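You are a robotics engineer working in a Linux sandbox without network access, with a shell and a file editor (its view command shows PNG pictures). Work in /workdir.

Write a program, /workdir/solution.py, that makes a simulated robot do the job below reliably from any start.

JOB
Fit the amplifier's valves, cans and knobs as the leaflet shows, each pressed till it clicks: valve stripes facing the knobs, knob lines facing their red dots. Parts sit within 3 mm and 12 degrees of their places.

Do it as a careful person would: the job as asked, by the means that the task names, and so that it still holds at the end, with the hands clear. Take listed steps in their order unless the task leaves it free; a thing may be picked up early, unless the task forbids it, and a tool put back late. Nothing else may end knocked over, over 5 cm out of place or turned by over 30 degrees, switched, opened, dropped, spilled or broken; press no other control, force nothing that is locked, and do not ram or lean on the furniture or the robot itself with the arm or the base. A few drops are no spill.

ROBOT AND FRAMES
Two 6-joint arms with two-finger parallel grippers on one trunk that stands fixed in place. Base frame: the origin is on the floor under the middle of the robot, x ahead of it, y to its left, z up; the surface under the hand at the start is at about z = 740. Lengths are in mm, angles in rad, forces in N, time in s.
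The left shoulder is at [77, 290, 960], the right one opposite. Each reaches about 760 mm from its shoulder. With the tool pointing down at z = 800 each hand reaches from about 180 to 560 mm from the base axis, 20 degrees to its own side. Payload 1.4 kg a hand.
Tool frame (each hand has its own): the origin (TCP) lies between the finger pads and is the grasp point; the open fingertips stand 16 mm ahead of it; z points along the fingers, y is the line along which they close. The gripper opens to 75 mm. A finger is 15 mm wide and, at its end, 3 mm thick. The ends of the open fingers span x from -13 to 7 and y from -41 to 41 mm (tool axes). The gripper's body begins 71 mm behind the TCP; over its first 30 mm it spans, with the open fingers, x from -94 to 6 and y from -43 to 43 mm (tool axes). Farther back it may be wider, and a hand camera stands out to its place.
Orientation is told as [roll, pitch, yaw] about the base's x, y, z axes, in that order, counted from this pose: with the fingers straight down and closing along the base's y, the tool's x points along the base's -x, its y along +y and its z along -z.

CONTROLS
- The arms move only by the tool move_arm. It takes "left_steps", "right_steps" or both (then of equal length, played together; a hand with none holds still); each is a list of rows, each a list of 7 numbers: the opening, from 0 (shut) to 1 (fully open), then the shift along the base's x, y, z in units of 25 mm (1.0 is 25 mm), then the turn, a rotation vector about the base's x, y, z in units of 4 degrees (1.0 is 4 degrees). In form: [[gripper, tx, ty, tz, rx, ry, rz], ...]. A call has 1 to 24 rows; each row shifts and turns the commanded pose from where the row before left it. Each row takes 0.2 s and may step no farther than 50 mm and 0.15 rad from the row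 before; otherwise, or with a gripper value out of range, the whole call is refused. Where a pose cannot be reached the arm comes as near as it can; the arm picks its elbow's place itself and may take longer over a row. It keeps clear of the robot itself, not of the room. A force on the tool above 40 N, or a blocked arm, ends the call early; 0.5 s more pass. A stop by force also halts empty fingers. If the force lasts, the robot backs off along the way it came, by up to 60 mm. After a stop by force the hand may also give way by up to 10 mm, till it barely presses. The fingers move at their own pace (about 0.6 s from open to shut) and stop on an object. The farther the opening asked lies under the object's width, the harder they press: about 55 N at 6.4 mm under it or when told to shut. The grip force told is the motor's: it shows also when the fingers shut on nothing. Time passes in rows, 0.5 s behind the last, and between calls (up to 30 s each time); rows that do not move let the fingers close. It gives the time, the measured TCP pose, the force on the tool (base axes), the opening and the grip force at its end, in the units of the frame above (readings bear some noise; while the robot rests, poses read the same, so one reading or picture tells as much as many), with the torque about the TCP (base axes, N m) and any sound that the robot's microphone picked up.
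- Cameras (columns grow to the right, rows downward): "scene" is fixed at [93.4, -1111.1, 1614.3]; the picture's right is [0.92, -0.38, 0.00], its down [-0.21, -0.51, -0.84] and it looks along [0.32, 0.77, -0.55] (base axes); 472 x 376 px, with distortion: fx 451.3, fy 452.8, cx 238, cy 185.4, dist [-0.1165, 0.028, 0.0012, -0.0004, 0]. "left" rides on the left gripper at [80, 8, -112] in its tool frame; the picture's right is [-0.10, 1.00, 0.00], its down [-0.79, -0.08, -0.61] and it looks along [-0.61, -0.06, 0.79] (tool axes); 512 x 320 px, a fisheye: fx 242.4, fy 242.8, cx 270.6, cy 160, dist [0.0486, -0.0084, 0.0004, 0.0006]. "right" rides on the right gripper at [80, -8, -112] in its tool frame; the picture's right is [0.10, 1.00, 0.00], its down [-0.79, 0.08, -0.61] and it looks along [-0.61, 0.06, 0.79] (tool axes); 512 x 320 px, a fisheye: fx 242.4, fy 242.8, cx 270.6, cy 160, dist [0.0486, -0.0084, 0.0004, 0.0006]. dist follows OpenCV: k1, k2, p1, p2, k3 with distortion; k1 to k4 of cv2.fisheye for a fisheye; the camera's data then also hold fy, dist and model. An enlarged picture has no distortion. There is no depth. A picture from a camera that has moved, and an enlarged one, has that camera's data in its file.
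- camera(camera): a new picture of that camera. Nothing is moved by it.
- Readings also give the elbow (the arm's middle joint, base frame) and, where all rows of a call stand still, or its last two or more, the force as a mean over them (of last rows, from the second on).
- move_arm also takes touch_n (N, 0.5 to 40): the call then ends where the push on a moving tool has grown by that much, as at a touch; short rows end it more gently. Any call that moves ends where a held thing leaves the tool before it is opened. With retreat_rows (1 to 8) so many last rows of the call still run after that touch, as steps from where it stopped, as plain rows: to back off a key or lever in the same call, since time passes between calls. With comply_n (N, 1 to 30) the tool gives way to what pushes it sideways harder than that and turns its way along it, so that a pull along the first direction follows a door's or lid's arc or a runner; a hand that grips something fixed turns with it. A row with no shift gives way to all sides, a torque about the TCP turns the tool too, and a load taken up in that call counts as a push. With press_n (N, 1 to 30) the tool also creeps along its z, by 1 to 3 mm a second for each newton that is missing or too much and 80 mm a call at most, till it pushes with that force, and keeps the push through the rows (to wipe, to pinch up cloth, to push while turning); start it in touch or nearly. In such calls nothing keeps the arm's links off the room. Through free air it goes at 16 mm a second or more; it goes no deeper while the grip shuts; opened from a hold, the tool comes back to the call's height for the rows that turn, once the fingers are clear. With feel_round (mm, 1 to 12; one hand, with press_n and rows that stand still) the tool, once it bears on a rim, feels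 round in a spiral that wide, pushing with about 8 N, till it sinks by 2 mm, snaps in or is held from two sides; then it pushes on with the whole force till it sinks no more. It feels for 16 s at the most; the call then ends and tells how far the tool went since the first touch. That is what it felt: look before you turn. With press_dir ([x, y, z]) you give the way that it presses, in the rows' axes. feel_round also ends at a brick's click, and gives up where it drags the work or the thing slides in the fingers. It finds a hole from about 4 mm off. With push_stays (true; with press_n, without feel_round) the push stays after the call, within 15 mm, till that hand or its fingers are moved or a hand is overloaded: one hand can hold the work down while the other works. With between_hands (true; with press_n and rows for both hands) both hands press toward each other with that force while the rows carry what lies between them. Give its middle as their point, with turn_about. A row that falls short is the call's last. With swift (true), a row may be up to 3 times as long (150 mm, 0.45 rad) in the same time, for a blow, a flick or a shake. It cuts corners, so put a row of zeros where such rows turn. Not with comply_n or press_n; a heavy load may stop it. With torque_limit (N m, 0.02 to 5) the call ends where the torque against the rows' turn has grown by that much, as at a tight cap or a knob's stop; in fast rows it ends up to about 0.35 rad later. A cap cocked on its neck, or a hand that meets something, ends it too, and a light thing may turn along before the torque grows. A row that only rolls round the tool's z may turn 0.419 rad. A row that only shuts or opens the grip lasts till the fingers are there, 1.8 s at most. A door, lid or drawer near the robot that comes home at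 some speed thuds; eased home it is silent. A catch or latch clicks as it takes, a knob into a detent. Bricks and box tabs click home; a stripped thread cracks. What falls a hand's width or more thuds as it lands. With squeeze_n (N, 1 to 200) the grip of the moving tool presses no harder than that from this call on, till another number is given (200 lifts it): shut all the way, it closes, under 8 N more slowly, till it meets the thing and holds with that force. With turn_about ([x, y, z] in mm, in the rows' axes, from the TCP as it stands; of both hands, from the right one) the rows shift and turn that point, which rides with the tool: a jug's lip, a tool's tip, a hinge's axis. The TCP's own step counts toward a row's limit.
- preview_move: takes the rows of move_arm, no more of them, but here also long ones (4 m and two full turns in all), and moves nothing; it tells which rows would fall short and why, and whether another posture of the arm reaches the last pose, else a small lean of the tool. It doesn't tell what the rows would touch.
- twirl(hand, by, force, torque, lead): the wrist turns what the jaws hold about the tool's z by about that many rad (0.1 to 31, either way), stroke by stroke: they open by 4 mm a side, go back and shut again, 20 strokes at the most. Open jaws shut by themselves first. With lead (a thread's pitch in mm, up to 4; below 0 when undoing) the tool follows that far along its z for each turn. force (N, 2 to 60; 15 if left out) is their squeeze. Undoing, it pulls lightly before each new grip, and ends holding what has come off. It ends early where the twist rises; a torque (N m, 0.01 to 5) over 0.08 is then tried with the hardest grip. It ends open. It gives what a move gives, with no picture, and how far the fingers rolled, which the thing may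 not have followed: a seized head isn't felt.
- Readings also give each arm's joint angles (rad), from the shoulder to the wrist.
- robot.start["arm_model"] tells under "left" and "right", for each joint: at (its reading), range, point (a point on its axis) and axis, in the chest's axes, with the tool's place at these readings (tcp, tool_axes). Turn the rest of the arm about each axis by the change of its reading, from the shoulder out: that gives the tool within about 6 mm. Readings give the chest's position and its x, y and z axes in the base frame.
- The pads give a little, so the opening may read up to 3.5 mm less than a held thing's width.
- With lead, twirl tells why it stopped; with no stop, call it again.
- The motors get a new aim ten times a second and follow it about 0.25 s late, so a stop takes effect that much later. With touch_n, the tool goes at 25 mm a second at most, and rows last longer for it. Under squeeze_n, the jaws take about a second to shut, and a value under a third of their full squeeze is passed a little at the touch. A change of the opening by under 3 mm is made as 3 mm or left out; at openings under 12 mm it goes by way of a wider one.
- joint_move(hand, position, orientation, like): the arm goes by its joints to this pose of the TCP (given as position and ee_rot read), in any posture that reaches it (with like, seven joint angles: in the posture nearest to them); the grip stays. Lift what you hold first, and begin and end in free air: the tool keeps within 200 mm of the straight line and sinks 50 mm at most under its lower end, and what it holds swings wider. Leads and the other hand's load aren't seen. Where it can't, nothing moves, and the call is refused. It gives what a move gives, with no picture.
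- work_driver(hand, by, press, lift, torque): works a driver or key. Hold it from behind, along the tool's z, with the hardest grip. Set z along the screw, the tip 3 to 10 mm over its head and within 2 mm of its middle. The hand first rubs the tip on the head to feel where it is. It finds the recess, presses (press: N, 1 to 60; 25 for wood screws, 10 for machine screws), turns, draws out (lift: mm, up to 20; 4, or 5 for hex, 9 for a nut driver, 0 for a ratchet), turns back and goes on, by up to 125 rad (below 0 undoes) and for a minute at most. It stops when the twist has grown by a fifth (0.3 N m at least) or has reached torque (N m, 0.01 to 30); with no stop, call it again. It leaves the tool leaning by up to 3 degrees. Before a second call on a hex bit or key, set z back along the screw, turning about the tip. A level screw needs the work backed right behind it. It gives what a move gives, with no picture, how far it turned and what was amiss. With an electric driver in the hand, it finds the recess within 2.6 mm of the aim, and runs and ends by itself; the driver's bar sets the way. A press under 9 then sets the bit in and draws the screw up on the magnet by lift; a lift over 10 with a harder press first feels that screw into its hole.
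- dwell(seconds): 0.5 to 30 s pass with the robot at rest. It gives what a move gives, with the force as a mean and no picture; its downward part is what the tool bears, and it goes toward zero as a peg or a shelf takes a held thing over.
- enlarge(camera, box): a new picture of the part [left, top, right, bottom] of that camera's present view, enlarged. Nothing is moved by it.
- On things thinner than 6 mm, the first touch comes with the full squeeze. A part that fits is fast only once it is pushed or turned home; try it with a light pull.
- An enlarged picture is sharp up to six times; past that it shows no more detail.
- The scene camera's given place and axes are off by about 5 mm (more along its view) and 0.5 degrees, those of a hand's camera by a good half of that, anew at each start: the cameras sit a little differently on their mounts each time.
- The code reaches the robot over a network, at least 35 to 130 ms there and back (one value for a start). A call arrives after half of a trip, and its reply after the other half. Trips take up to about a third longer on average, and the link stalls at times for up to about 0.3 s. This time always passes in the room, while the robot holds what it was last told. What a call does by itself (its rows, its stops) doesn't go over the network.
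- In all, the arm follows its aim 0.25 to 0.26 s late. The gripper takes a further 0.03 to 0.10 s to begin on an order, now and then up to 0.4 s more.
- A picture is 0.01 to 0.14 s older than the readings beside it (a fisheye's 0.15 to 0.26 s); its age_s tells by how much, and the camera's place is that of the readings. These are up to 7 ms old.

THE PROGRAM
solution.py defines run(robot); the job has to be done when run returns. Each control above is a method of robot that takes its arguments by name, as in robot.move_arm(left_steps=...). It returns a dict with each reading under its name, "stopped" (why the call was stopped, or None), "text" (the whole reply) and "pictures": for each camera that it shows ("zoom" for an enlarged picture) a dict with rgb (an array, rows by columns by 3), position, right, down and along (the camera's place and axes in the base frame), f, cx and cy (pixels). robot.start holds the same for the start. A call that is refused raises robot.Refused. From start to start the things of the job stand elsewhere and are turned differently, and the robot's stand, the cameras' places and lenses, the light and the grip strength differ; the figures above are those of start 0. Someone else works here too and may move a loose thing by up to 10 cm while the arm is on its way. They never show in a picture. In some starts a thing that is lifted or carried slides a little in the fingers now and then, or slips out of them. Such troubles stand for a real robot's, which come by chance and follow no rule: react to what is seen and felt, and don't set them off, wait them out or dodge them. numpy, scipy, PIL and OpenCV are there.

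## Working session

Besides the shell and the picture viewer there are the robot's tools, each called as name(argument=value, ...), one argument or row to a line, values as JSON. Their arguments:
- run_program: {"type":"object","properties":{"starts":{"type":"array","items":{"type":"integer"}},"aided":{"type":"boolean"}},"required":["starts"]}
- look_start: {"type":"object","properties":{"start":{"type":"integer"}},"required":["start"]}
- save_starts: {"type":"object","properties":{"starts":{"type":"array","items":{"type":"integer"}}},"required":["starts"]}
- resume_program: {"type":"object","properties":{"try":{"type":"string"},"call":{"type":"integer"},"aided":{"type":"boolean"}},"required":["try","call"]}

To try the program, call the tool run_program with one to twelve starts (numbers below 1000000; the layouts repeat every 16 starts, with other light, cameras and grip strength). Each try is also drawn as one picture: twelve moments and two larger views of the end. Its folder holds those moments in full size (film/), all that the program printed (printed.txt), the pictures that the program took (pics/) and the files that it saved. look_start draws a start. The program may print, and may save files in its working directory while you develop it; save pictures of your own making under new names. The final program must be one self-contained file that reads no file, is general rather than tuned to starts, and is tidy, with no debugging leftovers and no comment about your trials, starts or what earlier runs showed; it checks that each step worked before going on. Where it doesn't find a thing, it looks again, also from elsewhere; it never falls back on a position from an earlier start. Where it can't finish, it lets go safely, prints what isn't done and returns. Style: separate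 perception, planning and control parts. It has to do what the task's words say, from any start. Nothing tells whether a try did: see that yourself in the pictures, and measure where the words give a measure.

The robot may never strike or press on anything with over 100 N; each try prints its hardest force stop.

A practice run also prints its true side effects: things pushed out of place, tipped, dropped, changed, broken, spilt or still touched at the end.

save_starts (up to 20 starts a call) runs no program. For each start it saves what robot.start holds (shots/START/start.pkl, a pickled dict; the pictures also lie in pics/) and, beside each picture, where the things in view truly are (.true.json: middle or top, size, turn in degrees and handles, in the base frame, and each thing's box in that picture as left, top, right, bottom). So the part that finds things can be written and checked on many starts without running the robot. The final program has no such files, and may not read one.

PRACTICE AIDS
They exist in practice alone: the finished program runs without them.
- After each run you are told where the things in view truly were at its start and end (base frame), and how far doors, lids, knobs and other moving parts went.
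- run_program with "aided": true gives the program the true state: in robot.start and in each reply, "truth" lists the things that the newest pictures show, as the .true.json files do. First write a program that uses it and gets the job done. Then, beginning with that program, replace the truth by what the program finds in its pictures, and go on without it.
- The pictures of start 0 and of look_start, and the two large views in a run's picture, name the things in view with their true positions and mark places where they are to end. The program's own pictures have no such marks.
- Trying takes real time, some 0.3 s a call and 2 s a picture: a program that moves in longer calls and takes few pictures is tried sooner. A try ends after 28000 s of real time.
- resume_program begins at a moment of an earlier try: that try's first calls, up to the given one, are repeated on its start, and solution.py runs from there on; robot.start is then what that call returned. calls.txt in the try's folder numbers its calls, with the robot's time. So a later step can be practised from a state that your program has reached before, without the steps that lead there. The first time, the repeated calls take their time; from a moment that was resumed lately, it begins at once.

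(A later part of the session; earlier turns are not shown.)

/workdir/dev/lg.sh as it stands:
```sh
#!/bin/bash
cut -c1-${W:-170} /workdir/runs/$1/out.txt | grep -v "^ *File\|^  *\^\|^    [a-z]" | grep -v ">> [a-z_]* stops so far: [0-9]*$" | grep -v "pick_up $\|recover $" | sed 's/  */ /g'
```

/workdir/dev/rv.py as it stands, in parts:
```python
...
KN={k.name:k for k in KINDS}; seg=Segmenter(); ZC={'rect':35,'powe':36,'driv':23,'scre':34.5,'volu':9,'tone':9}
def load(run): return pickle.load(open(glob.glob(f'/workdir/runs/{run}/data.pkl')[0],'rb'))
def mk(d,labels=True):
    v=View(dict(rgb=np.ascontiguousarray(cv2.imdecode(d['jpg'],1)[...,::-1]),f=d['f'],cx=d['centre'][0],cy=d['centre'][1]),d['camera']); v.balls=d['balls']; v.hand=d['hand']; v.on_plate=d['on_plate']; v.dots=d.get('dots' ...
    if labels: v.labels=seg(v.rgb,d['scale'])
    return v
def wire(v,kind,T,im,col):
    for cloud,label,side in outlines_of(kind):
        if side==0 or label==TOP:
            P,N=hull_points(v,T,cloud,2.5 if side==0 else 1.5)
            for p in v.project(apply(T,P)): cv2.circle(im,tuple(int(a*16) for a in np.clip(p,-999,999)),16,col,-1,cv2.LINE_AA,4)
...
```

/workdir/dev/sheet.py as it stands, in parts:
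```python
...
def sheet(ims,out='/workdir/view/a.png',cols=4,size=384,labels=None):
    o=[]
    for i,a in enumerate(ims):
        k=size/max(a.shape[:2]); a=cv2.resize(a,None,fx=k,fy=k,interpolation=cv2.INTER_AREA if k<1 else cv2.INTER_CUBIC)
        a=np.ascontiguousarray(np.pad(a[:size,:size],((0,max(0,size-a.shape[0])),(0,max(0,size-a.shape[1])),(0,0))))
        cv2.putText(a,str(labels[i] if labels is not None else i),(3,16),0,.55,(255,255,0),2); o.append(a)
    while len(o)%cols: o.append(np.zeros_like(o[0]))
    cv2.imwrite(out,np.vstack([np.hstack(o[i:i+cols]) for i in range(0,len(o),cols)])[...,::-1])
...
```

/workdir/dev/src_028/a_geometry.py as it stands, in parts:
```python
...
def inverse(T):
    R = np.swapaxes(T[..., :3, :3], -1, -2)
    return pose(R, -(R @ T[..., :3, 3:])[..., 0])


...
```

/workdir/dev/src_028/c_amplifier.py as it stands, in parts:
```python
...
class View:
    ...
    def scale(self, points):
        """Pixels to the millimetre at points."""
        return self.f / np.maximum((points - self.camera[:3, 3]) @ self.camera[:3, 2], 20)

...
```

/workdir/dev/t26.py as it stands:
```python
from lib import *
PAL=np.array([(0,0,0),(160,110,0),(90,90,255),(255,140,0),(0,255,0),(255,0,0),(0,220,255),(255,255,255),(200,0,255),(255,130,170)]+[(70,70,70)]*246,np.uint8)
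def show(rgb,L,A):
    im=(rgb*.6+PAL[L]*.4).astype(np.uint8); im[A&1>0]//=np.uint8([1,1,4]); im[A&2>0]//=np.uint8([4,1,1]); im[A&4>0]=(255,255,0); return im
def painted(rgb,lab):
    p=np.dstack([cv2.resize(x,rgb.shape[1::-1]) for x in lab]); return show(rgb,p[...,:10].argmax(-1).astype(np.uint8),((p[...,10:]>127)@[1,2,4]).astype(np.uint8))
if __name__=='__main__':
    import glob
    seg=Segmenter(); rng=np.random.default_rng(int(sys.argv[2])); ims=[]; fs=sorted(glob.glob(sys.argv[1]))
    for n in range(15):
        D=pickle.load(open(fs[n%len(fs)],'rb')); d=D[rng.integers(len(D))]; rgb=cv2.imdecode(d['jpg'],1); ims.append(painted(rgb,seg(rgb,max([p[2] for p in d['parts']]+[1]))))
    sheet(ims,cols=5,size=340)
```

```bash
cd /workdir/dev; cat > rv2.py <<'E'
"""python rv2.py cols size mode RUN:idx,idx ..."""
from rv import *
cols,size,mode=int(sys.argv[1]),int(sys.argv[2]),sys.argv[3]; ims=[]; labs=[]
for a in sys.argv[4:]:
    run,idx=a.split(':'); D=load(run if '_' in run else '*_start'+run) if '_' in run else load(os.environ.get('R','030')+'_start'+run)
    for i in eval('['+idx+']'):
        d=D['views'][i]; v=mk(d); g=(255*(v.rgb/255.)**.7).astype(np.uint8)
        for m in mode.split('+'):
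            im=painted(g,v.labels) if 'p' in m else g.copy()
            if 'w' in m:
                if d['held']: wire(v,KN[d['held'][1]],d['held'][3]@inverse(d['held'][2]),im,(255,255,0))
                for n,T,_ in d['loose']:
                    if v.scale(T[:3,3])<6: wire(v,KN[n],T,im,(0,255,0))
            ims.append(im); labs.append(f"{run[-2:]}:{i} {d['hand'][0]} {d['tag'].split('/')[-1]}")
sheet(ims,cols=cols,size=size,labels=labs)
E
python rv2.py 6 280 n+pw 73:64,67,68 71:42,43,46 66:150 69:165 70:250
```

```text
(no output)
```

View /workdir/view/a.png

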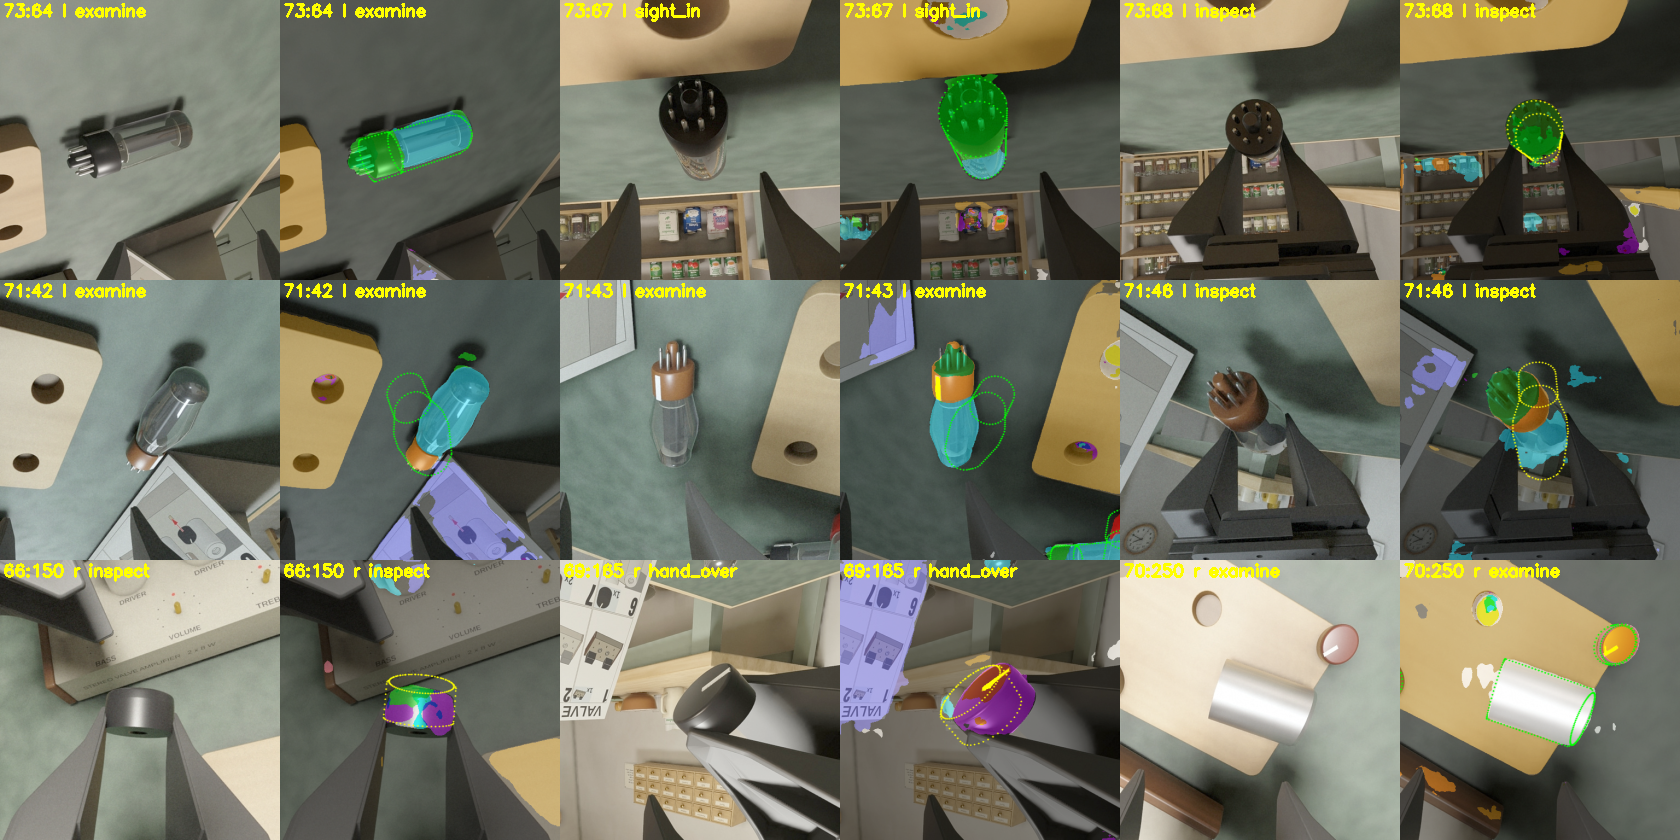

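```bash
cd /workdir/dev; (nohup python label6.py "/workdir/runs/030_*/data.pkl" > /tmp/label030.log 2>&1 &); ls *.log /tmp/*.log 2>/dev/null; tail -2 /tmp/net4.log net4.log 2>/dev/null; cd ..; dev/lg.sh 030_start64 | grep -v "fit_held\|inspect:\|plan_meeting" | sed -n '4,200p' | awk '/fit screening/{p=1} p' | head -75
```

```text
/tmp/mem.log
net1.log
net2.log
net3.log
net4.log
 984 #511 fit screening can right z [ 3.3 -3.6 -8.8] cost 1.8
 999 #518 approach: anchor (139, 18)
 999 #520 vs edges: foot [-0.5 -1.7 -0.5] axis [ 0. 1.3 -0. ] 0.51
 1006 #525 vs edges: foot [-0.2 0.4 0.5] axis [-0.4 -0.4 -0. ] 0.54
 1013 #529 let_in: True (14: z13.9 [ 0.5 -0.7]) (12: z10.8 [ 0.1 -0. ]) (3: z4.1 [-0.1 0.5]) (0: z1.4 [0.2 0.2])
 1019 #531 push: 25N z 1.1
 1022 #532 push: 30N z 3.4
 1025 #533 push: 35N z 2.0
 1025 #534 >> move_arm stopped in row 7 (right hand): the arm was blocked; the commanded pose is now the measured one
 1029 #536 push: 39N z 1.4
 1029 #537 >> move_arm stopped in row 8 (right hand): the force on the tool passed its limit at 41 N (the readings are from after the stop); the commanded pose is no
 1033 #539 push: 43N z 1.2
 1037 #540 fit TROUBLE the screening can does not click
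 1037 #540 bring_home TROUBLE the screening can does not click
 1040 #543 vs edges: foot [ 1. -2.1 -2. ] axis [-1.9 2.2 -0.1] 0.46
 1040 #543 fit screening can right z [ 3.3 -3.5 -8.7] cost 1.9
 1045 #546 approach: anchor None
 1045 #547 vs edges: foot [-2.2 0.5 -1.9] axis [ 1.1 -0.3 -0. ] 0.51
 1050 #550 vs edges: foot [-1.8 -0.7 -1.8] axis [0.6 1.1 0. ] 0.49
 1058 #554 push: 6N z 8.4
 1060 #555 let_in: False (14: z13.4 [-0.3 -0.4]) (3: z5.9 [-0. 0.1]) (0: z5.9 [-0. 0.3]) (19: z17.0 [-0.6 -0.3])
 1062 #557 vs edges: foot [-2.1 -1. -2.7] axis [1.1 1.2 0. ] 0.45
 1071 #562 let_in: True (14: z14.8 [0.4 0.6]) (12: z10.0 [-1. -0.2]) (12: z10.0 [-1.8 -1.2]) (3: z5.6 [0.3 0.6]) (0: z5.4 [0.2 0.9])
 1073 #563 push: 25N z 6.2
 1076 #564 push: 30N z 7.2
 1080 #565 push: 35N z 7.6
 1080 #566 >> move_arm stopped in row 8 (right hand): the arm was blocked; the commanded pose is now the measured one
 1083 #568 push: 39N z -3.0
 1083 #569 >> move_arm stopped in row 8 (right hand): the arm was blocked; the commanded pose is now the measured one
 1087 #571 push: 43N z -2.9
 1091 #572 fit TROUBLE the screening can does not click
 1091 #572 bring_home TROUBLE the screening can does not click
 1094 #575 vs edges: foot [-3.1 0.7 -3.9] axis [ 1.9 -0.4 -0. ] 0.46
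 1094 #575 fit screening can right z [ 3.9 -4. -8.3] cost 3.5
 1099 #578 approach: anchor None
 1099 #579 vs edges: foot [ 0. -0.4 -1.8] axis [-0.7 0.3 0. ] 0.44
 1108 #585 vs edges: foot [-1. -3.3 -0.9] axis [-0. 3.7 0.1] 0.48
 1119 #591 push: 6N z 6.6
 1121 #592 let_in: False (13: z14.8 [-0.8 0.5]) (12: z11.0 [-1. -0.1]) (11: z10.2 [-1.1 0.4]) (3: z6.3 [-0.7 0.6]) (-0: z6.1 [-0.8 0.6]) (19: z17.1 [-0.6 0.9])
 1123 #594 vs edges: foot [-1.2 -2.9 -0.6] axis [0.4 3.3 0.1] 0.47
 1134 #600 push: 6N z 7.3
 1136 #601 let_in: False (13: z12.7 [-1.3 0.7]) (12: z9.6 [-1. -0.8]) (11: z11.1 [-0.9 1.8]) (3: z6.9 [-0.2 1.3]) (-0: z6.6 [-0.4 1.4]) (19: z18.1 [-0.4 0.4])
 1138 #603 vs edges: foot [-2.1 -2.4 -0.8] axis [1. 3.1 0.1] 0.48
 1149 #609 push: 6N z 6.6
 1151 #610 let_in: False (13: z11.5 [-2. 1.6]) (12: z10.5 [-1.7 1.9]) (11: z10.5 [-1.6 1.8]) (3: z6.4 [-1.8 1.8]) (-0: z6.3 [-1.8 1.8]) (19: z18.8 [-0.4 1.6])
 1152 #612 vs edges: foot [-1.2 -1.6 -1.4] axis [0.2 2.5 0.1] 0.47
 1162 #617 push: 6N z 17.7
 1164 #618 let_in: False (13: z17.4 [ 1.2 -0.1]) (12: z17.3 [1.2 0.1]) (11: z17.1 [0.9 0.4]) (3: z17.1 [1.2 0.4]) (19: z17.5 [1. 0.4])
 1165 #620 vs edges: foot [-4.1 4.2 -2.1] axis [ 2.9 -3.3 0.2] 0.52
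 1175 #625 push: 6N z 17.7
 1176 #626 let_in: False (13: z17.5 [-0.3 1.1]) (12: z17.4 [-0.4 1.1]) (11: z17.3 [-0.6 1. ]) (3: z16.7 [-0.3 0.8]) (19: z17.4 [-0.7 0.5])
 1177 #628 vs edges: foot [ 1.2 -3.5 -0.4] axis [-1.9 3.9 0.2] 0.47
 1187 #633 push: 6N z 18.6
 1189 #634 let_in: False (13: z18.4 [2.1 1.4]) (12: z18.1 [2.2 1.3]) (11: z18.1 [2.1 1.2]) (3: z17.5 [1.9 1. ]) (19: z18.5 [1.9 0.8])
 1191 #636 vs edges: foot [-1.5 -2.4 -1.1] axis [0.4 3.1 0.1] 0.48
 1201 #641 push: 6N z 17.6
 1202 #642 let_in: False (13: z17.6 [1.2 2.6]) (12: z17.4 [1.2 2.4]) (11: z17.4 [1.2 2.5]) (3: z16.7 [1.8 2. ]) (19: z17.6 [1.9 2.5])
 1205 #644 vs edges: foot [-0.8 -2.4 -0.6] axis [0.1 2.2 0.1] 0.37
 1215 #649 push: 6N z 19.2
 1216 #650 let_in: False (13: z18.2 [-1.1 -1.5]) (12: z18.9 [ 0.5 -1.3]) (11: z18.5 [ 0.2 -1.2]) (3: z18.0 [ 0.4 -1.3]) (19: z18.7 [ 0. -1.7])
 1219 #651 fit TROUBLE the screening can does not go into its place
 1219 #651 bring_home TROUBLE the screening can does not go into its place
```

```bash
cd /workdir; tail -3 dev/net4.log; for s in 64 65 66 67 68 69 70 72 73 74 75; do echo "== $s: $(grep -h " fit [rpdsvt]\|push: [2-9][0-9]N\|heard\|blocked\|passed its" runs/030_start$s/out.txt | sed 's/.*fit \(....\)[a-z ]* \(.\)[a-z]* z \[ *\([^ ]*\) *\([^ ]*\) *\([^ ]*\) *\].*/ |\1 \2 \5/; s/.*push: \([0-9]*\)N z \(.*\)/\1(\2)/; s/.*heard: \([a-z]*\).*/[\1]/; s/.*blocked.*/BLK/; s/.*passed its.*/FRC/' | tr '\n' ' ' | cut -c1-900)"; done
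```

```text
12000 2107 [0.429  0.0167 0.0111 0.0053]
12500 2197 [0.4199 0.0145 0.0108 0.0045]
13000 2285 [0.4252 0.017  0.0112 0.0051]
== 64:  |rect l -7.2 [snap] 25(0.4)  |powe l -10. [snap] 25(1.4)  |powe r -7.3  |powe r -7.5  |powe r -8.7 [snap] 25(0.1)  |driv l -8.6 [snap] 25(1.2)  |driv r -9.7 [snap] 25(-0.2)  |scre r -8.8 25(1.1) 30(3.4) 35(2.0) BLK 39(1.4) FRC 43(1.2)  |scre r -8.7 25(6.2) 30(7.2) 35(7.6) BLK 39(-3.0) BLK 43(-2.9)  |scre r -8.3  |scre r -8.  |scre r -8.5 25(0.1) 30(0.3) 35(0.2) BLK 39(0.2) BLK 43(-5.1)  |scre r -8.6 25(1.2) 30(1.0) 35(0.4) BLK 39(0.7) FRC 43(0.4)  |scre r -8.5 25(1.2) 30(0.3) 35(0.3) BLK 39(-0.3) BLK 43(-0.8)  |scre r -8. 25(1.9) 30(2.0) 35(1.7) BLK 39(0.6) BLK 43(0.6)  |scre r -7.8 25(0.7) 30(-0.3) 35(-0.1) BLK 39(-0.5) BLK 43(-0.0)  |scre r -7.9 25(0.8) 30(0.2) BLK 35(-1.0) BLK 39(-0.9) BLK 43(-0.7)  |scre r -7.6 25(2.9) 30(1.8) 35(1.2) 
== 65:  |rect l -7.2 [snap] 25(-1.3)  |powe r -9.6 [snap] 25(0.8)  |powe l -8.8  |powe l -9. [snap] 25(-0.6)  |driv l -7.1 [snap] 25(0.3)  |driv l -7.1 [snap] 25(-0.4)  |scre l -8.7 [snap] 25(-0.0)  |scre r -8.7 25(0.4) 30(0.3) BLK 35(-0.6) [snap] 39(-2.9)  |volu r -10. 25(1.5) [snap] 30(-0.2)  |tone l -9.6 [snap] 25(0.2)  |tone r -9.7 [snap] 25(0.3) 
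== 66:  |rect l -9.7 [snap] 25(-0.3)  |powe l -10. [snap] 25(-0.3)  |powe r -7.2 [snap] 25(-1.8)  |driv l -9.7 25(1.2) [snap] 30(-0.2)  |driv r -8.7 [snap] 25(-0.2)  |scre r -9.6 25(3.4) 30(5.0) 35(4.7) BLK 39(3.2) [snap] 43(0.7)  |scre r -0.3 25(4.9) [snap] 30(3.8) 
== 67:  |rect l -7.  |rect l -8.6  |rect l -8.8  |rect l -8.8 [snap] 25(-0.7)  |powe r -8.8  |powe r -8.9  |powe r -8.2 25(-0.5) [snap] 30(-3.6)  |powe l -8.7 [snap] 25(0.5)  |driv r -8.8 [snap] 25(-0.6)  |driv r -8.6 25(1.6) [snap] 30(-0.4)  |scre l -9.6 25(0.6) 30(0.2) 35(0.1) 39(-0.5) BLK 43(-3.3)  |scre l -9.6 25(0.9) 30(1.2) 35(1.1) 
== 68:  |rect r -8.6 [snap] 25(0.3)  |powe l -8.8 [snap] 25(1.5)  |powe r -7.3 25(1.8) [snap] 30(-0.1)  |driv r -9.5 [snap] 25(-1.2)  |driv l -8.6 [snap] 25(0.1)  |scre l -9.7 [snap] 25(0.6)  |scre r -7.1 [snap] 25(-0.9)  |volu r -10. [snap] 25(0.3)  |tone l -5.1 [snap] 25(1.2)  |tone l -10. [snap] 25(-0.9) 
== 69:  |rect l -8.6  |rect l -8.5 [snap] 25(-0.0)  |powe l -7. [snap] 25(-0.0)  |powe l -9.7 25(1.7) 30(1.9) 35(2.4) [snap] 39(0.3)  |driv l -8.8 [snap] 25(0.2)  |driv l -8.5 [snap] 25(0.1)  |scre r -8.5 [snap] 25(-0.2)  |scre l -2.6 [snap] 25(0.7) 
== 70:  |rect l -4.9 [snap] 25(0.5)  |powe r -8.7  |powe r -7.9  |powe r -8.2  |powe r -8.6 [snap] 25(-1.5)  |powe r -8.7  |powe r -8.8  |powe r -8.8 [snap] 25(4.2)  |driv r -8.7 [snap] 25(0.1)  |driv l -7.3 [snap] 25(0.1) 
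== 72:  |rect l -10. [snap] 25(0.1)  |powe r -10. 25(2.7) [snap] 30(-0.0)  |powe l -7.3  |powe l -7.7  |powe l -7.4 25(-0.4) [snap] 30(-0.7)  |driv r -8.7 [snap] 25(-0.7)  |driv r -10. [snap] 25(-1.6)  |scre l -9.7 25(2.1) [snap] 30(0.3)  |scre r -5.2 [snap] 25(-0.3)  |volu r -10. 25(2.4) [snap] 30(1.3)  |tone l -10. [snap] 25(0.7)  |tone r -9.5 [snap] 25(-3.0) 
== 73:  |rect l -8.6 [snap] 25(1.2)  |powe r -8.8 25(2.3) [snap] 30(-1.1) 
== 74:  |rect l -8.5 [snap] 25(0.1)  |powe r -8.5 25(2.6) [snap] 30(1.0)  |powe l -10. [snap] 25(0.2)  |driv l -8.6 [snap] 25(0.1)  |driv r -9.7 [snap] 25(0.8)  |scre l -9.7 [snap] 25(0.8)  |scre r -8.6 25(2.8) [snap] 30(0.2)  |volu r -9.6 25(4.6) 30(4.2) [snap] 35(0.7)  |tone r -10. 25(1.3) [snap] 30(-0.4)  |tone r -9.6 [snap] 25(2.2) 
== 75:  |rect l -8.7 [snap] 25(-0.7)  |powe r -7.3 [snap] 25(-0.8)  |powe l -9.6 [snap] 25(-0.0)  |driv l -8.9 [snap] 25(0.3)  |driv l -9.6 [snap] 25(-0.2)  |scre l -8.6  |scre l -8.5 25(1.1) 30(0.7) [snap] 35(-1.9)  |scre l -7.2 25(4.5) BLK 30(4.6) BLK 35(5.0) BLK 39(-5.0) BLK 43(-4.9)  |scre l -7.  |scre l -7.3  |scre l -7.6 25(2.5) BLK 30(2.3) BLK 35(2.5) [snap] 39(0.6)  |volu r -9.7 [snap] 25(-0.4)  |tone r -8.6 [snap] 25(0.2)  |tone l -8.8 [snap] 25(-0.2) 
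```

```bash
cd /workdir; dev/lg.sh 030_start64 | awk '/examine screening/{p=1} p' | grep "fit_held\|fit scre\|grip\|hand_over\|examine" | head -14 | cut -c1-170; dev/lg.sh 030_start64 | tail -22; dev/lg.sh 030_start67 | tail -32; ls runs/030_start64 runs/030_start64/film
```

```text
 942 #493 examine screening can right [ 489.1 -255.5 779.6]
 963 #500 examine: v[133, 134, 135] [ 488. -257.3 779.2] err[-0.4 -0.9 -0.8] tilt 89/90 oriented True n=4
 982 #509 grip: width 43.2 miss [-1. -1.4 0.8]
 984 #511 fit_held: v[(137, 'r0')] play 1 d[ 0.3 -0.3 -4.4 1. -0.7] score 0.46 sight 1.00 err[ 4.9 0.5 -1.4] tilt 88/90
 984 #511 fit screening can right z [ 3.3 -3.6 -8.8] cost 1.8
 999 #520 fit_held: v[(140, 'r20'), (141, 'l18')] play 3 d[ 0.5 -0.3 3.6 -1.3 -0.4] score 0.91 sight 1.46 err[-0.9 -0. -0.6] tilt 1/1
 1006 #525 fit_held: v[(142, 'r16'), (143, 'l18')] play 1.5 d[-0.4 0.4 1.3 0.6 2. ] score 0.86 sight 1.50 err[-0.5 0.6 0.8] tilt 2/2
 1040 #543 fit_held: v[(144, 'r20')] play 1 d[-0.9 -0.1 -3.3 0.2 -1.6] score 0.92 sight 1.00 err[-0.4 0.7 -3. ] tilt 3/1
 1040 #543 fit screening can right z [ 3.3 -3.5 -8.7] cost 1.9
 1045 #547 fit_held: v[(146, 'r19')] play 3 d[-0.8 -1.1 0.1 -2. 2.6] score 0.95 sight 1.00 err[-1.7 0.9 -2.6] tilt 3/2
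 1050 #550 fit_held: v[(147, 'r16')] play 1.5 d[-0.4 -0.3 0.2 -0.5 0.7] score 0.92 sight 1.00 err[-2.1 1.7 -2.5] tilt 1/2
 1062 #557 fit_held: v[(148, 'r15')] play 1.5 d[-0.7 -0.2 -0.5 -0.3 0.5] score 0.89 sight 1.00 err[-1.8 2.1 -3.5] tilt 1/2
 1094 #575 fit_held: v[(149, 'r18')] play 1 d[ 0.2 0.3 -0.5 -0.2 0.2] score 0.87 sight 1.00 err[-2.1 1.6 -4.7] tilt 2/1
 1094 #575 fit screening can right z [ 3.9 -4. -8.3] cost 3.5
 1746 #955 >> move_arm stopped in row 8 (right hand): the arm was blocked; the commanded pose is now the measured one
 1750 #957 push: 35N z -1.0
 1750 #958 >> move_arm stopped in row 8 (right hand): the arm was blocked; the commanded pose is now the measured one
 1754 #960 push: 39N z -0.9
 1754 #961 >> move_arm stopped in row 8 (right hand): the arm was blocked; the commanded pose is now the measured one
 1757 #963 push: 43N z -0.7
 1761 #964 fit TROUBLE the screening can does not click
 1761 #964 bring_home TROUBLE the screening can does not click
 1764 #967 fit_held: v[(229, 'r0')] play 1 d[-1.8 0.3 -1. 0.9 -0.2] score 0.80 sight 1.00 err[ 3.4 -1.5 -2.1] tilt 1/0
 1764 #967 vs edges: foot [ 2.2 -1.6 -1.9] axis [ 1.5 -0.4 -0. ] 0.59
 1764 #967 inspect: oriented True 0.09
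 1764 #967 fit screening can right z [ 5.4 -3.5 -7.6] cost 1.4
 1774 #973 approach: anchor (231, 15)
 1774 #975 fit_held: v[(232, 'r8'), (233, 'l15')] play 3 d[ 1.5 1.3 1. -1.4 -1.9] score 0.79 sight 1.75 err[ 0.6 -1.6 -0.9] tilt 3/1
 1774 #975 vs edges: foot [-0.5 -0.8 -0.8] axis [ 2.2 -2.6 -0.1] 0.70
 1781 #980 fit_held: v[(234, 'r12'), (235, 'l15')] play 1.5 d[ 0.1 -0.1 0.4 -1. 0.3] score 0.85 sight 1.56 err[ 0.7 -0.9 -1.2] tilt 1/4
 1781 #980 vs edges: foot [-0.1 0.4 -0.8] axis [ 1.5 -3.6 0.1] 0.69
 1789 #984 let_in: True (14: z13.0 [-0.7 -0.5]) (12: z12.0 [-0.3 -0. ]) (3: z7.3 [1.3 0.2]) (0: z4.3 [ 0.4 -0.4])
 1796 #986 push: 25N z 2.9
 1798 #987 push: 30N z 1.8
 1801 #988 push: 35N z 1.2
 1801 #988 cpu 202 views 236
 1703 #886 fit_held: v[(240, 'l0')] play 1 d[ 1. -0.4 -1.3 -1.8 0.8] score 0.87 sight 1.00 err[ 1.7 -1. -0.6] tilt 72/71
 1703 #886 vs edges: foot [ 0.6 -0.7 -0.1] axis [ 0.9 -0. -0.3] 0.68
 1703 #886 inspect: oriented True 0.09
 1703 #886 fit screening can left z [ 2.1 -1.8 -9.6] cost 1.1
 1716 #892 approach: anchor (242, 18)
 1716 #894 fit_held: v[(243, 'l18'), (244, 'r18')] play 3 d[ 0.1 0.6 -0.2 -0.6 1.8] score 0.78 sight 1.87 err[ 1.4 -0.1 -0.5] tilt 2/0
 1716 #894 vs edges: foot [-0.3 0.7 -0.2] axis [ 2.4 -0.8 -0. ] 0.62
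 1723 #898 fit_held: v[(245, 'l20'), (246, 'r18')] play 1.5 d[-0.2 0.2 0.5 0.6 -1.6] score 0.82 sight 1.69 err[ 1.7 -0.7 -0.1] tilt 2/2
 1723 #898 vs edges: foot [1. 0.2 0.2] axis [0.8 0.1 0. ] 0.63
 1732 #902 let_in: True (14: z12.7 [-2. -0.2]) (12: z11.5 [-0.4 0.2]) (3: z4.2 [ 1.2 -0.8]) (0: z1.7 [ 0.7 -0.6])
 1739 #904 push: 25N z 0.6
 1742 #905 push: 30N z 0.2
 1744 #906 push: 35N z 0.1
 1747 #907 push: 39N z -0.5
 1747 #908 >> move_arm stopped in row 7 (left hand): the arm was blocked; the commanded pose is now the measured one
 1751 #910 push: 43N z -3.3
 1755 #911 fit TROUBLE the screening can does not click
 1755 #911 bring_home TROUBLE the screening can does not click
 1758 #914 fit_held: v[(247, 'l18')] play 1 d[-0.2 0.1 1. -0.5 -0.4] score 0.91 sight 1.00 err[ 2.2 0.6 -2.4] tilt 1/1
 1758 #914 vs edges: foot [ 1.6 0. -2.8] axis [ 0.7 0.6 -0. ] 0.57
 1758 #914 inspect: oriented True 0.09
 1758 #914 fit screening can left z [ 1.8 -2. -9.6] cost 1.4
 1771 #920 approach: anchor (249, 17)
 1771 #922 fit_held: v[(250, 'l20'), (251, 'r17')] play 3 d[-1.5 0.2 2.1 -0.6 -2.3] score 0.77 sight 2.00 err[ 1.1 0.8 -0.6] tilt 2/2
 1771 #922 vs edges: foot [ 0.8 -0.9 -0.3] axis [ 0.1 3.3 -0. ] 0.58
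 1780 #927 fit_held: v[(252, 'l22'), (253, 'r17')] play 1.5 d[ 0.9 -0.4 0.5 0.9 1.6] score 0.84 sight 1.99 err[1.3 0.4 0.5] tilt 2/3
 1780 #927 vs edges: foot [ 1. -0.3 0.1] axis [0.1 1.3 0.1] 0.67
 1788 #930 let_in: True (14: z12.3 [-0.2 -0.2]) (3: z5.5 [ 1.4 -1. ]) (0: z1.3 [ 0.9 -0.5])
 1797 #933 push: 25N z 0.9
 1800 #934 push: 30N z 1.2
 1803 #935 push: 35N z 1.1
 1803 #935 cpu 222 views 254
runs/030_start64:
calls.txt
data.pkl
film
film.png
out.txt
pics
printed.txt
solution.py

runs/030_start64/film:
00_0s.png
01_58s.png
02_98s.png
03_188s.png
04_296s.png
05_412s.png
06_636s.png
07_827s.png
08_1025s.png
09_1262s.png
10_1481s.png
11_1801s.png
```

```bash
cd /workdir; cat /tmp/label030.log; dev/lg.sh 030_start67 | grep -v "inspect:\|plan_meeting\|bring_home" | awk '/examine rect/{p=1} p' | head -64 | cut -c1-175
```

```text
/workdir/runs/030_start64/data.pkl 172 inst 17 blank 1 
/workdir/runs/030_start65/data.pkl 214 inst 22 blank 0 
/workdir/runs/030_start66/data.pkl 139 inst 18 blank 0 
/workdir/runs/030_start67/data.pkl 171 inst 17 blank 2 
/workdir/runs/030_start68/data.pkl 209 inst 25 blank 0 
/workdir/runs/030_start69/data.pkl 148 inst 20 blank 0 
/workdir/runs/030_start71/data.pkl 49 inst 11 blank 1 
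/workdir/runs/030_start70/data.pkl 187 inst 18 blank 0 
/workdir/runs/030_start73/data.pkl 64 inst 13 blank 1 
/workdir/runs/030_start72/data.pkl 200 inst 20 blank 0 
/workdir/runs/030_start74/data.pkl 147 inst 21 blank 0 
/workdir/runs/030_start75/data.pkl 159 inst 21 blank 0 
 294 #114 examine rectifier valve left [643.3 295. 759. ]
 323 #120 examine: v[44, 45, 46] [643.8 295.2 758.9] err[-1. 0.5 -0.7] tilt 85/84 oriented False n=10
 330 #124 sight_in: v47 shift [ 0. -0.1 -0.2] err[-1. 0.5 -0.9] tilt 85/84
 350 #135 grip TROUBLE the left hand has no proper hold of a rectifier valve
 350 #135 pick_up TROUBLE the left hand has no proper hold of a rectifier valve
 357 #139 examine rectifier valve left [661.3 298.8 765. ]
 371 #146 examine: v[48, 49, 50] [699.2 311.2 770.5] err[-10.6 -16.5 7.8] tilt 49/85 oriented True n=10
 383 #150 sight_in: v51 shift [ 1. -0.5 0.2] err[ -9.6 -17. 8. ] tilt 49/85
 394 #156 grip TROUBLE the left hand has no proper hold of a rectifier valve
 394 #156 pick_up TROUBLE the left hand has no proper hold of a rectifier valve
 399 #159 examine rectifier valve left [703.9 311.7 765. ]
 412 #166 examine: v[52, 53, 54] [710. 324.7 760.7] err[ 0.1 -12.2 -2.3] tilt 45/85 oriented True n=10
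 420 #169 sight_in: v55 shift [ 2.4 1.8 -0.3] err[ 2.5 -10.5 -2.5] tilt 45/85
 431 #175 grip: width 36.9 miss [-3.3 -3.3 -0.1]
 433 #177 fit_held: v[(56, 'l0')] play 1 d[ 1.2 0.3 -2. -0.2 -0.5] score 0.68 sight 1.00 err[ 4.9 -10.4 -3.4] tilt 45/87
 433 #177 vs edges: foot [ 22.9 -22.7 -31. ] axis [-23.9 18.8 36.8] 0.15
 433 #177 fit rectifier valve left z [ 5.6 -4.5 -7. ] cost 1.9
 445 #183 approach: anchor (58, 15)
 445 #185 fit_held: v[(59, 'l9'), (60, 'r16')] play 3 d[ 3.7 -3.2 -3.8 -34.1 -42.3] score 0.83 sight 1.87 err[ 0.9 -0.6 0.2] tilt 55/57
 445 #185 vs edges: foot [ 1.4 -0.1 -1.2] axis [-1.3 0.1 1.7] 0.40
 448 #186 fit TROUBLE the rectifier valve cannot be fitted as it is held
 450 #188 fit_held: v[(61, 'l12')] play 1 d[-1.1 0.2 -0.1 -0.4 -2.4] score 0.84 sight 1.00 err[ 0.6 -0.3 -0.1] tilt 58/58
 450 #188 vs edges: foot [-0.6 1.6 0.8] axis [-0.6 -1. -0.2] 0.37
 450 #188 hand_over left
 465 #195 fit_held: v[(62, 'l51'), (63, 'r23'), (64, 'r21')] play 3 d[ 0.4 -1.2 1.7 1.1 0.4] score 0.80 sight 2.91 err[ 1.9 2. -1.3] tilt 119/120
 465 #195 vs edges: foot [ 1.4 2.8 -1.6] axis [0. 0.5 0.7] 0.44
 482 #204 hand_over: width 29.4
 482 #205 fit_held: v[(65, 'r10')] play 1 d[-0.3 1. -3.3 2.2 0.1] score 0.92 sight 1.00 err[-1.3 -0.4 0.3] tilt 119/119
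 482 #205 vs edges: foot [-0.4 -0.4 0.1] axis [-1.5 1.4 -0. ] 0.66
 482 #205 hand_over right
 501 #215 fit_held: v[(66, 'r0'), (67, 'l9'), (68, 'l19')] play 3 d[-2. 1.3 -0.9 -1.8 -0.5] score 0.85 sight 2.80 err[ 1.4 -2.5 -2. ] tilt 86/85
 501 #215 vs edges: foot [ 0.8 -1.1 -1.5] axis [ 0.9 0. -0.4] 0.53
 516 #223 hand_over: width 36.9
 516 #224 fit_held: v[(69, 'l24')] play 1 d[-0. -0.3 0.8 0.3 -1.1] score 0.90 sight 0.99 err[ 1.2 -1.5 -1.3] tilt 86/85
 516 #224 vs edges: foot [ 0.5 -0.6 -0.2] axis [ 0.6 0.1 -1.6] 0.38
 516 #224 fit rectifier valve left z [ 4.9 1.6 -8.6] cost 1.2
 534 #230 approach: anchor (71, 16)
 534 #232 fit_held: v[(72, 'l6'), (73, 'r16')] play 3 d[-0.3 -1. 0.8 -1.1 0.4] score 0.90 sight 1.80 err[2.2 1.6 0.3] tilt 1/2 roll 2
 534 #232 vs edges: foot [0.6 0.9 0.2] axis [1.5 0.7 0. ] 0.45
 540 #237 fit_held: v[(74, 'l5'), (75, 'r16')] play 1.5 d[-0.2 -0. -2.4 -0.9 1.5] score 0.89 sight 1.84 err[ 2.6 2.2 -1.5] tilt 2/1 roll 2
 540 #237 vs edges: foot [ 2.8 2.6 -1.7] axis [-1. -0.7 -0. ] 0.44
 554 #243 push: 6N z 14.7
 556 #244 let_in: False (18: z16.2 [-2. 0.6]) (16: z15.2 [ 0.2 -2. ]) (16: z14.7 [-0.3 0.3]) (7: z11.4 [ 1.5 -2.5]) (0: z11.5 [ 6.2 -3.3]) (23: z22.3 [-1.1 0. ])
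 557 #247 fit_held: v[(76, 'l5'), (77, 'r16')] play 1.5 d[-0.2 0.3 1.9 0.6 -0.4] score 0.89 sight 1.80 err[ 3.6 2.6 -0.5] tilt 1/1 roll 3
 557 #247 vs edges: foot [ 2.5 2.1 -0.8] axis [ 0.6 0.6 -0. ] 0.46
 568 #252 push: 6N z 14.2
 570 #253 let_in: False (18: z19.3 [1. 0.9]) (16: z17.8 [0.6 1. ]) (16: z13.9 [-1. -0.3]) (7: z13.5 [ 2.6 -2.2]) (23: z21.0 [-1.8 0.6])
 572 #256 fit_held: v[(78, 'l5'), (79, 'r16')] play 1.5 d[-0.6 -0.7 -0.4 -0. 0. ] score 0.90 sight 1.79 err[ 3. 2.6 -1. ] tilt 0/1 roll 2
 572 #256 vs edges: foot [ 2.7 2.3 -1.3] axis [-0. 0.2 -0. ] 0.46
 580 #259 push: 6N z 13.9
 582 #260 let_in: False (18: z17.1 [-0.5 0.2]) (7: z13.0 [ 3.6 -1. ]) (23: z19.3 [-1.3 0.9])
 583 #263 fit_held: v[(80, 'l5'), (81, 'r16')] play 1.5 d[ 0.1 0. -0. 0.2 -0.2] score 0.88 sight 1.80 err[ 3.9 2.7 -1.2] tilt 1/0 roll 3
 583 #263 vs edges: foot [ 2.5 2.5 -1.5] axis [ 0.6 0.2 -0. ] 0.43
 592 #266 push: 6N z 13.7
 594 #267 let_in: False (18: z18.9 [-0.1 -0.2]) (7: z13.3 [ 3.8 -2.5]) (23: z19.0 [-1. -0.2])
 595 #270 fit_held: v[(82, 'l4'), (83, 'r16')] play 1.5 d[-0.2 -0.1 -0.8 0.1 -0.4] score 0.88 sight 1.79 err[ 3.8 2.8 -1.3] tilt 1/0 roll 4
 595 #270 vs edges: foot [ 2.7 2.5 -1.6] axis [ 0.6 0.3 -0. ] 0.45
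 603 #273 push: 6N z 13.3
 605 #274 let_in: False (18: z17.8 [0.2 0. ]) (7: z12.6 [ 3.6 -1.7]) (23: z21.2 [-1.2 0.6])
 606 #277 fit_held: v[(84, 'l5'), (85, 'r16')] play 1.5 d[-0.2 -0.4 -0.5 -0.5 1. ] score 0.86 sight 1.80 err[ 3.8 3.1 -1.7] tilt 1/1 roll 4
 606 #277 vs edges: foot [ 4. 3.4 -2. ] axis [-0.9 -0.5 -0. ] 0.45
 618 #282 push: 6N z 13.6
 620 #283 let_in: False (18: z17.9 [-1.1 -0.7]) (16: z16.5 [ 1.3 -1.8]) (16: z13.9 [-1.1 -0.3]) (7: z12.1 [ 2.7 -2.5]) (23: z20.7 [-0.9 0.5])
 622 #286 fit_held: v[(86, 'l8'), (87, 'r16')] play 1.5 d[ 0. 0.4 1.4 1.1 -0.7] score 0.90 sight 1.91 err[ 3.3 1.9 -0.7] tilt 1/1 roll 2
```

```bash
cd /workdir/dev; python rv2.py 4 420 w+pw 67:76,77 67:48,49,50,51
```

```text
(no output)
```

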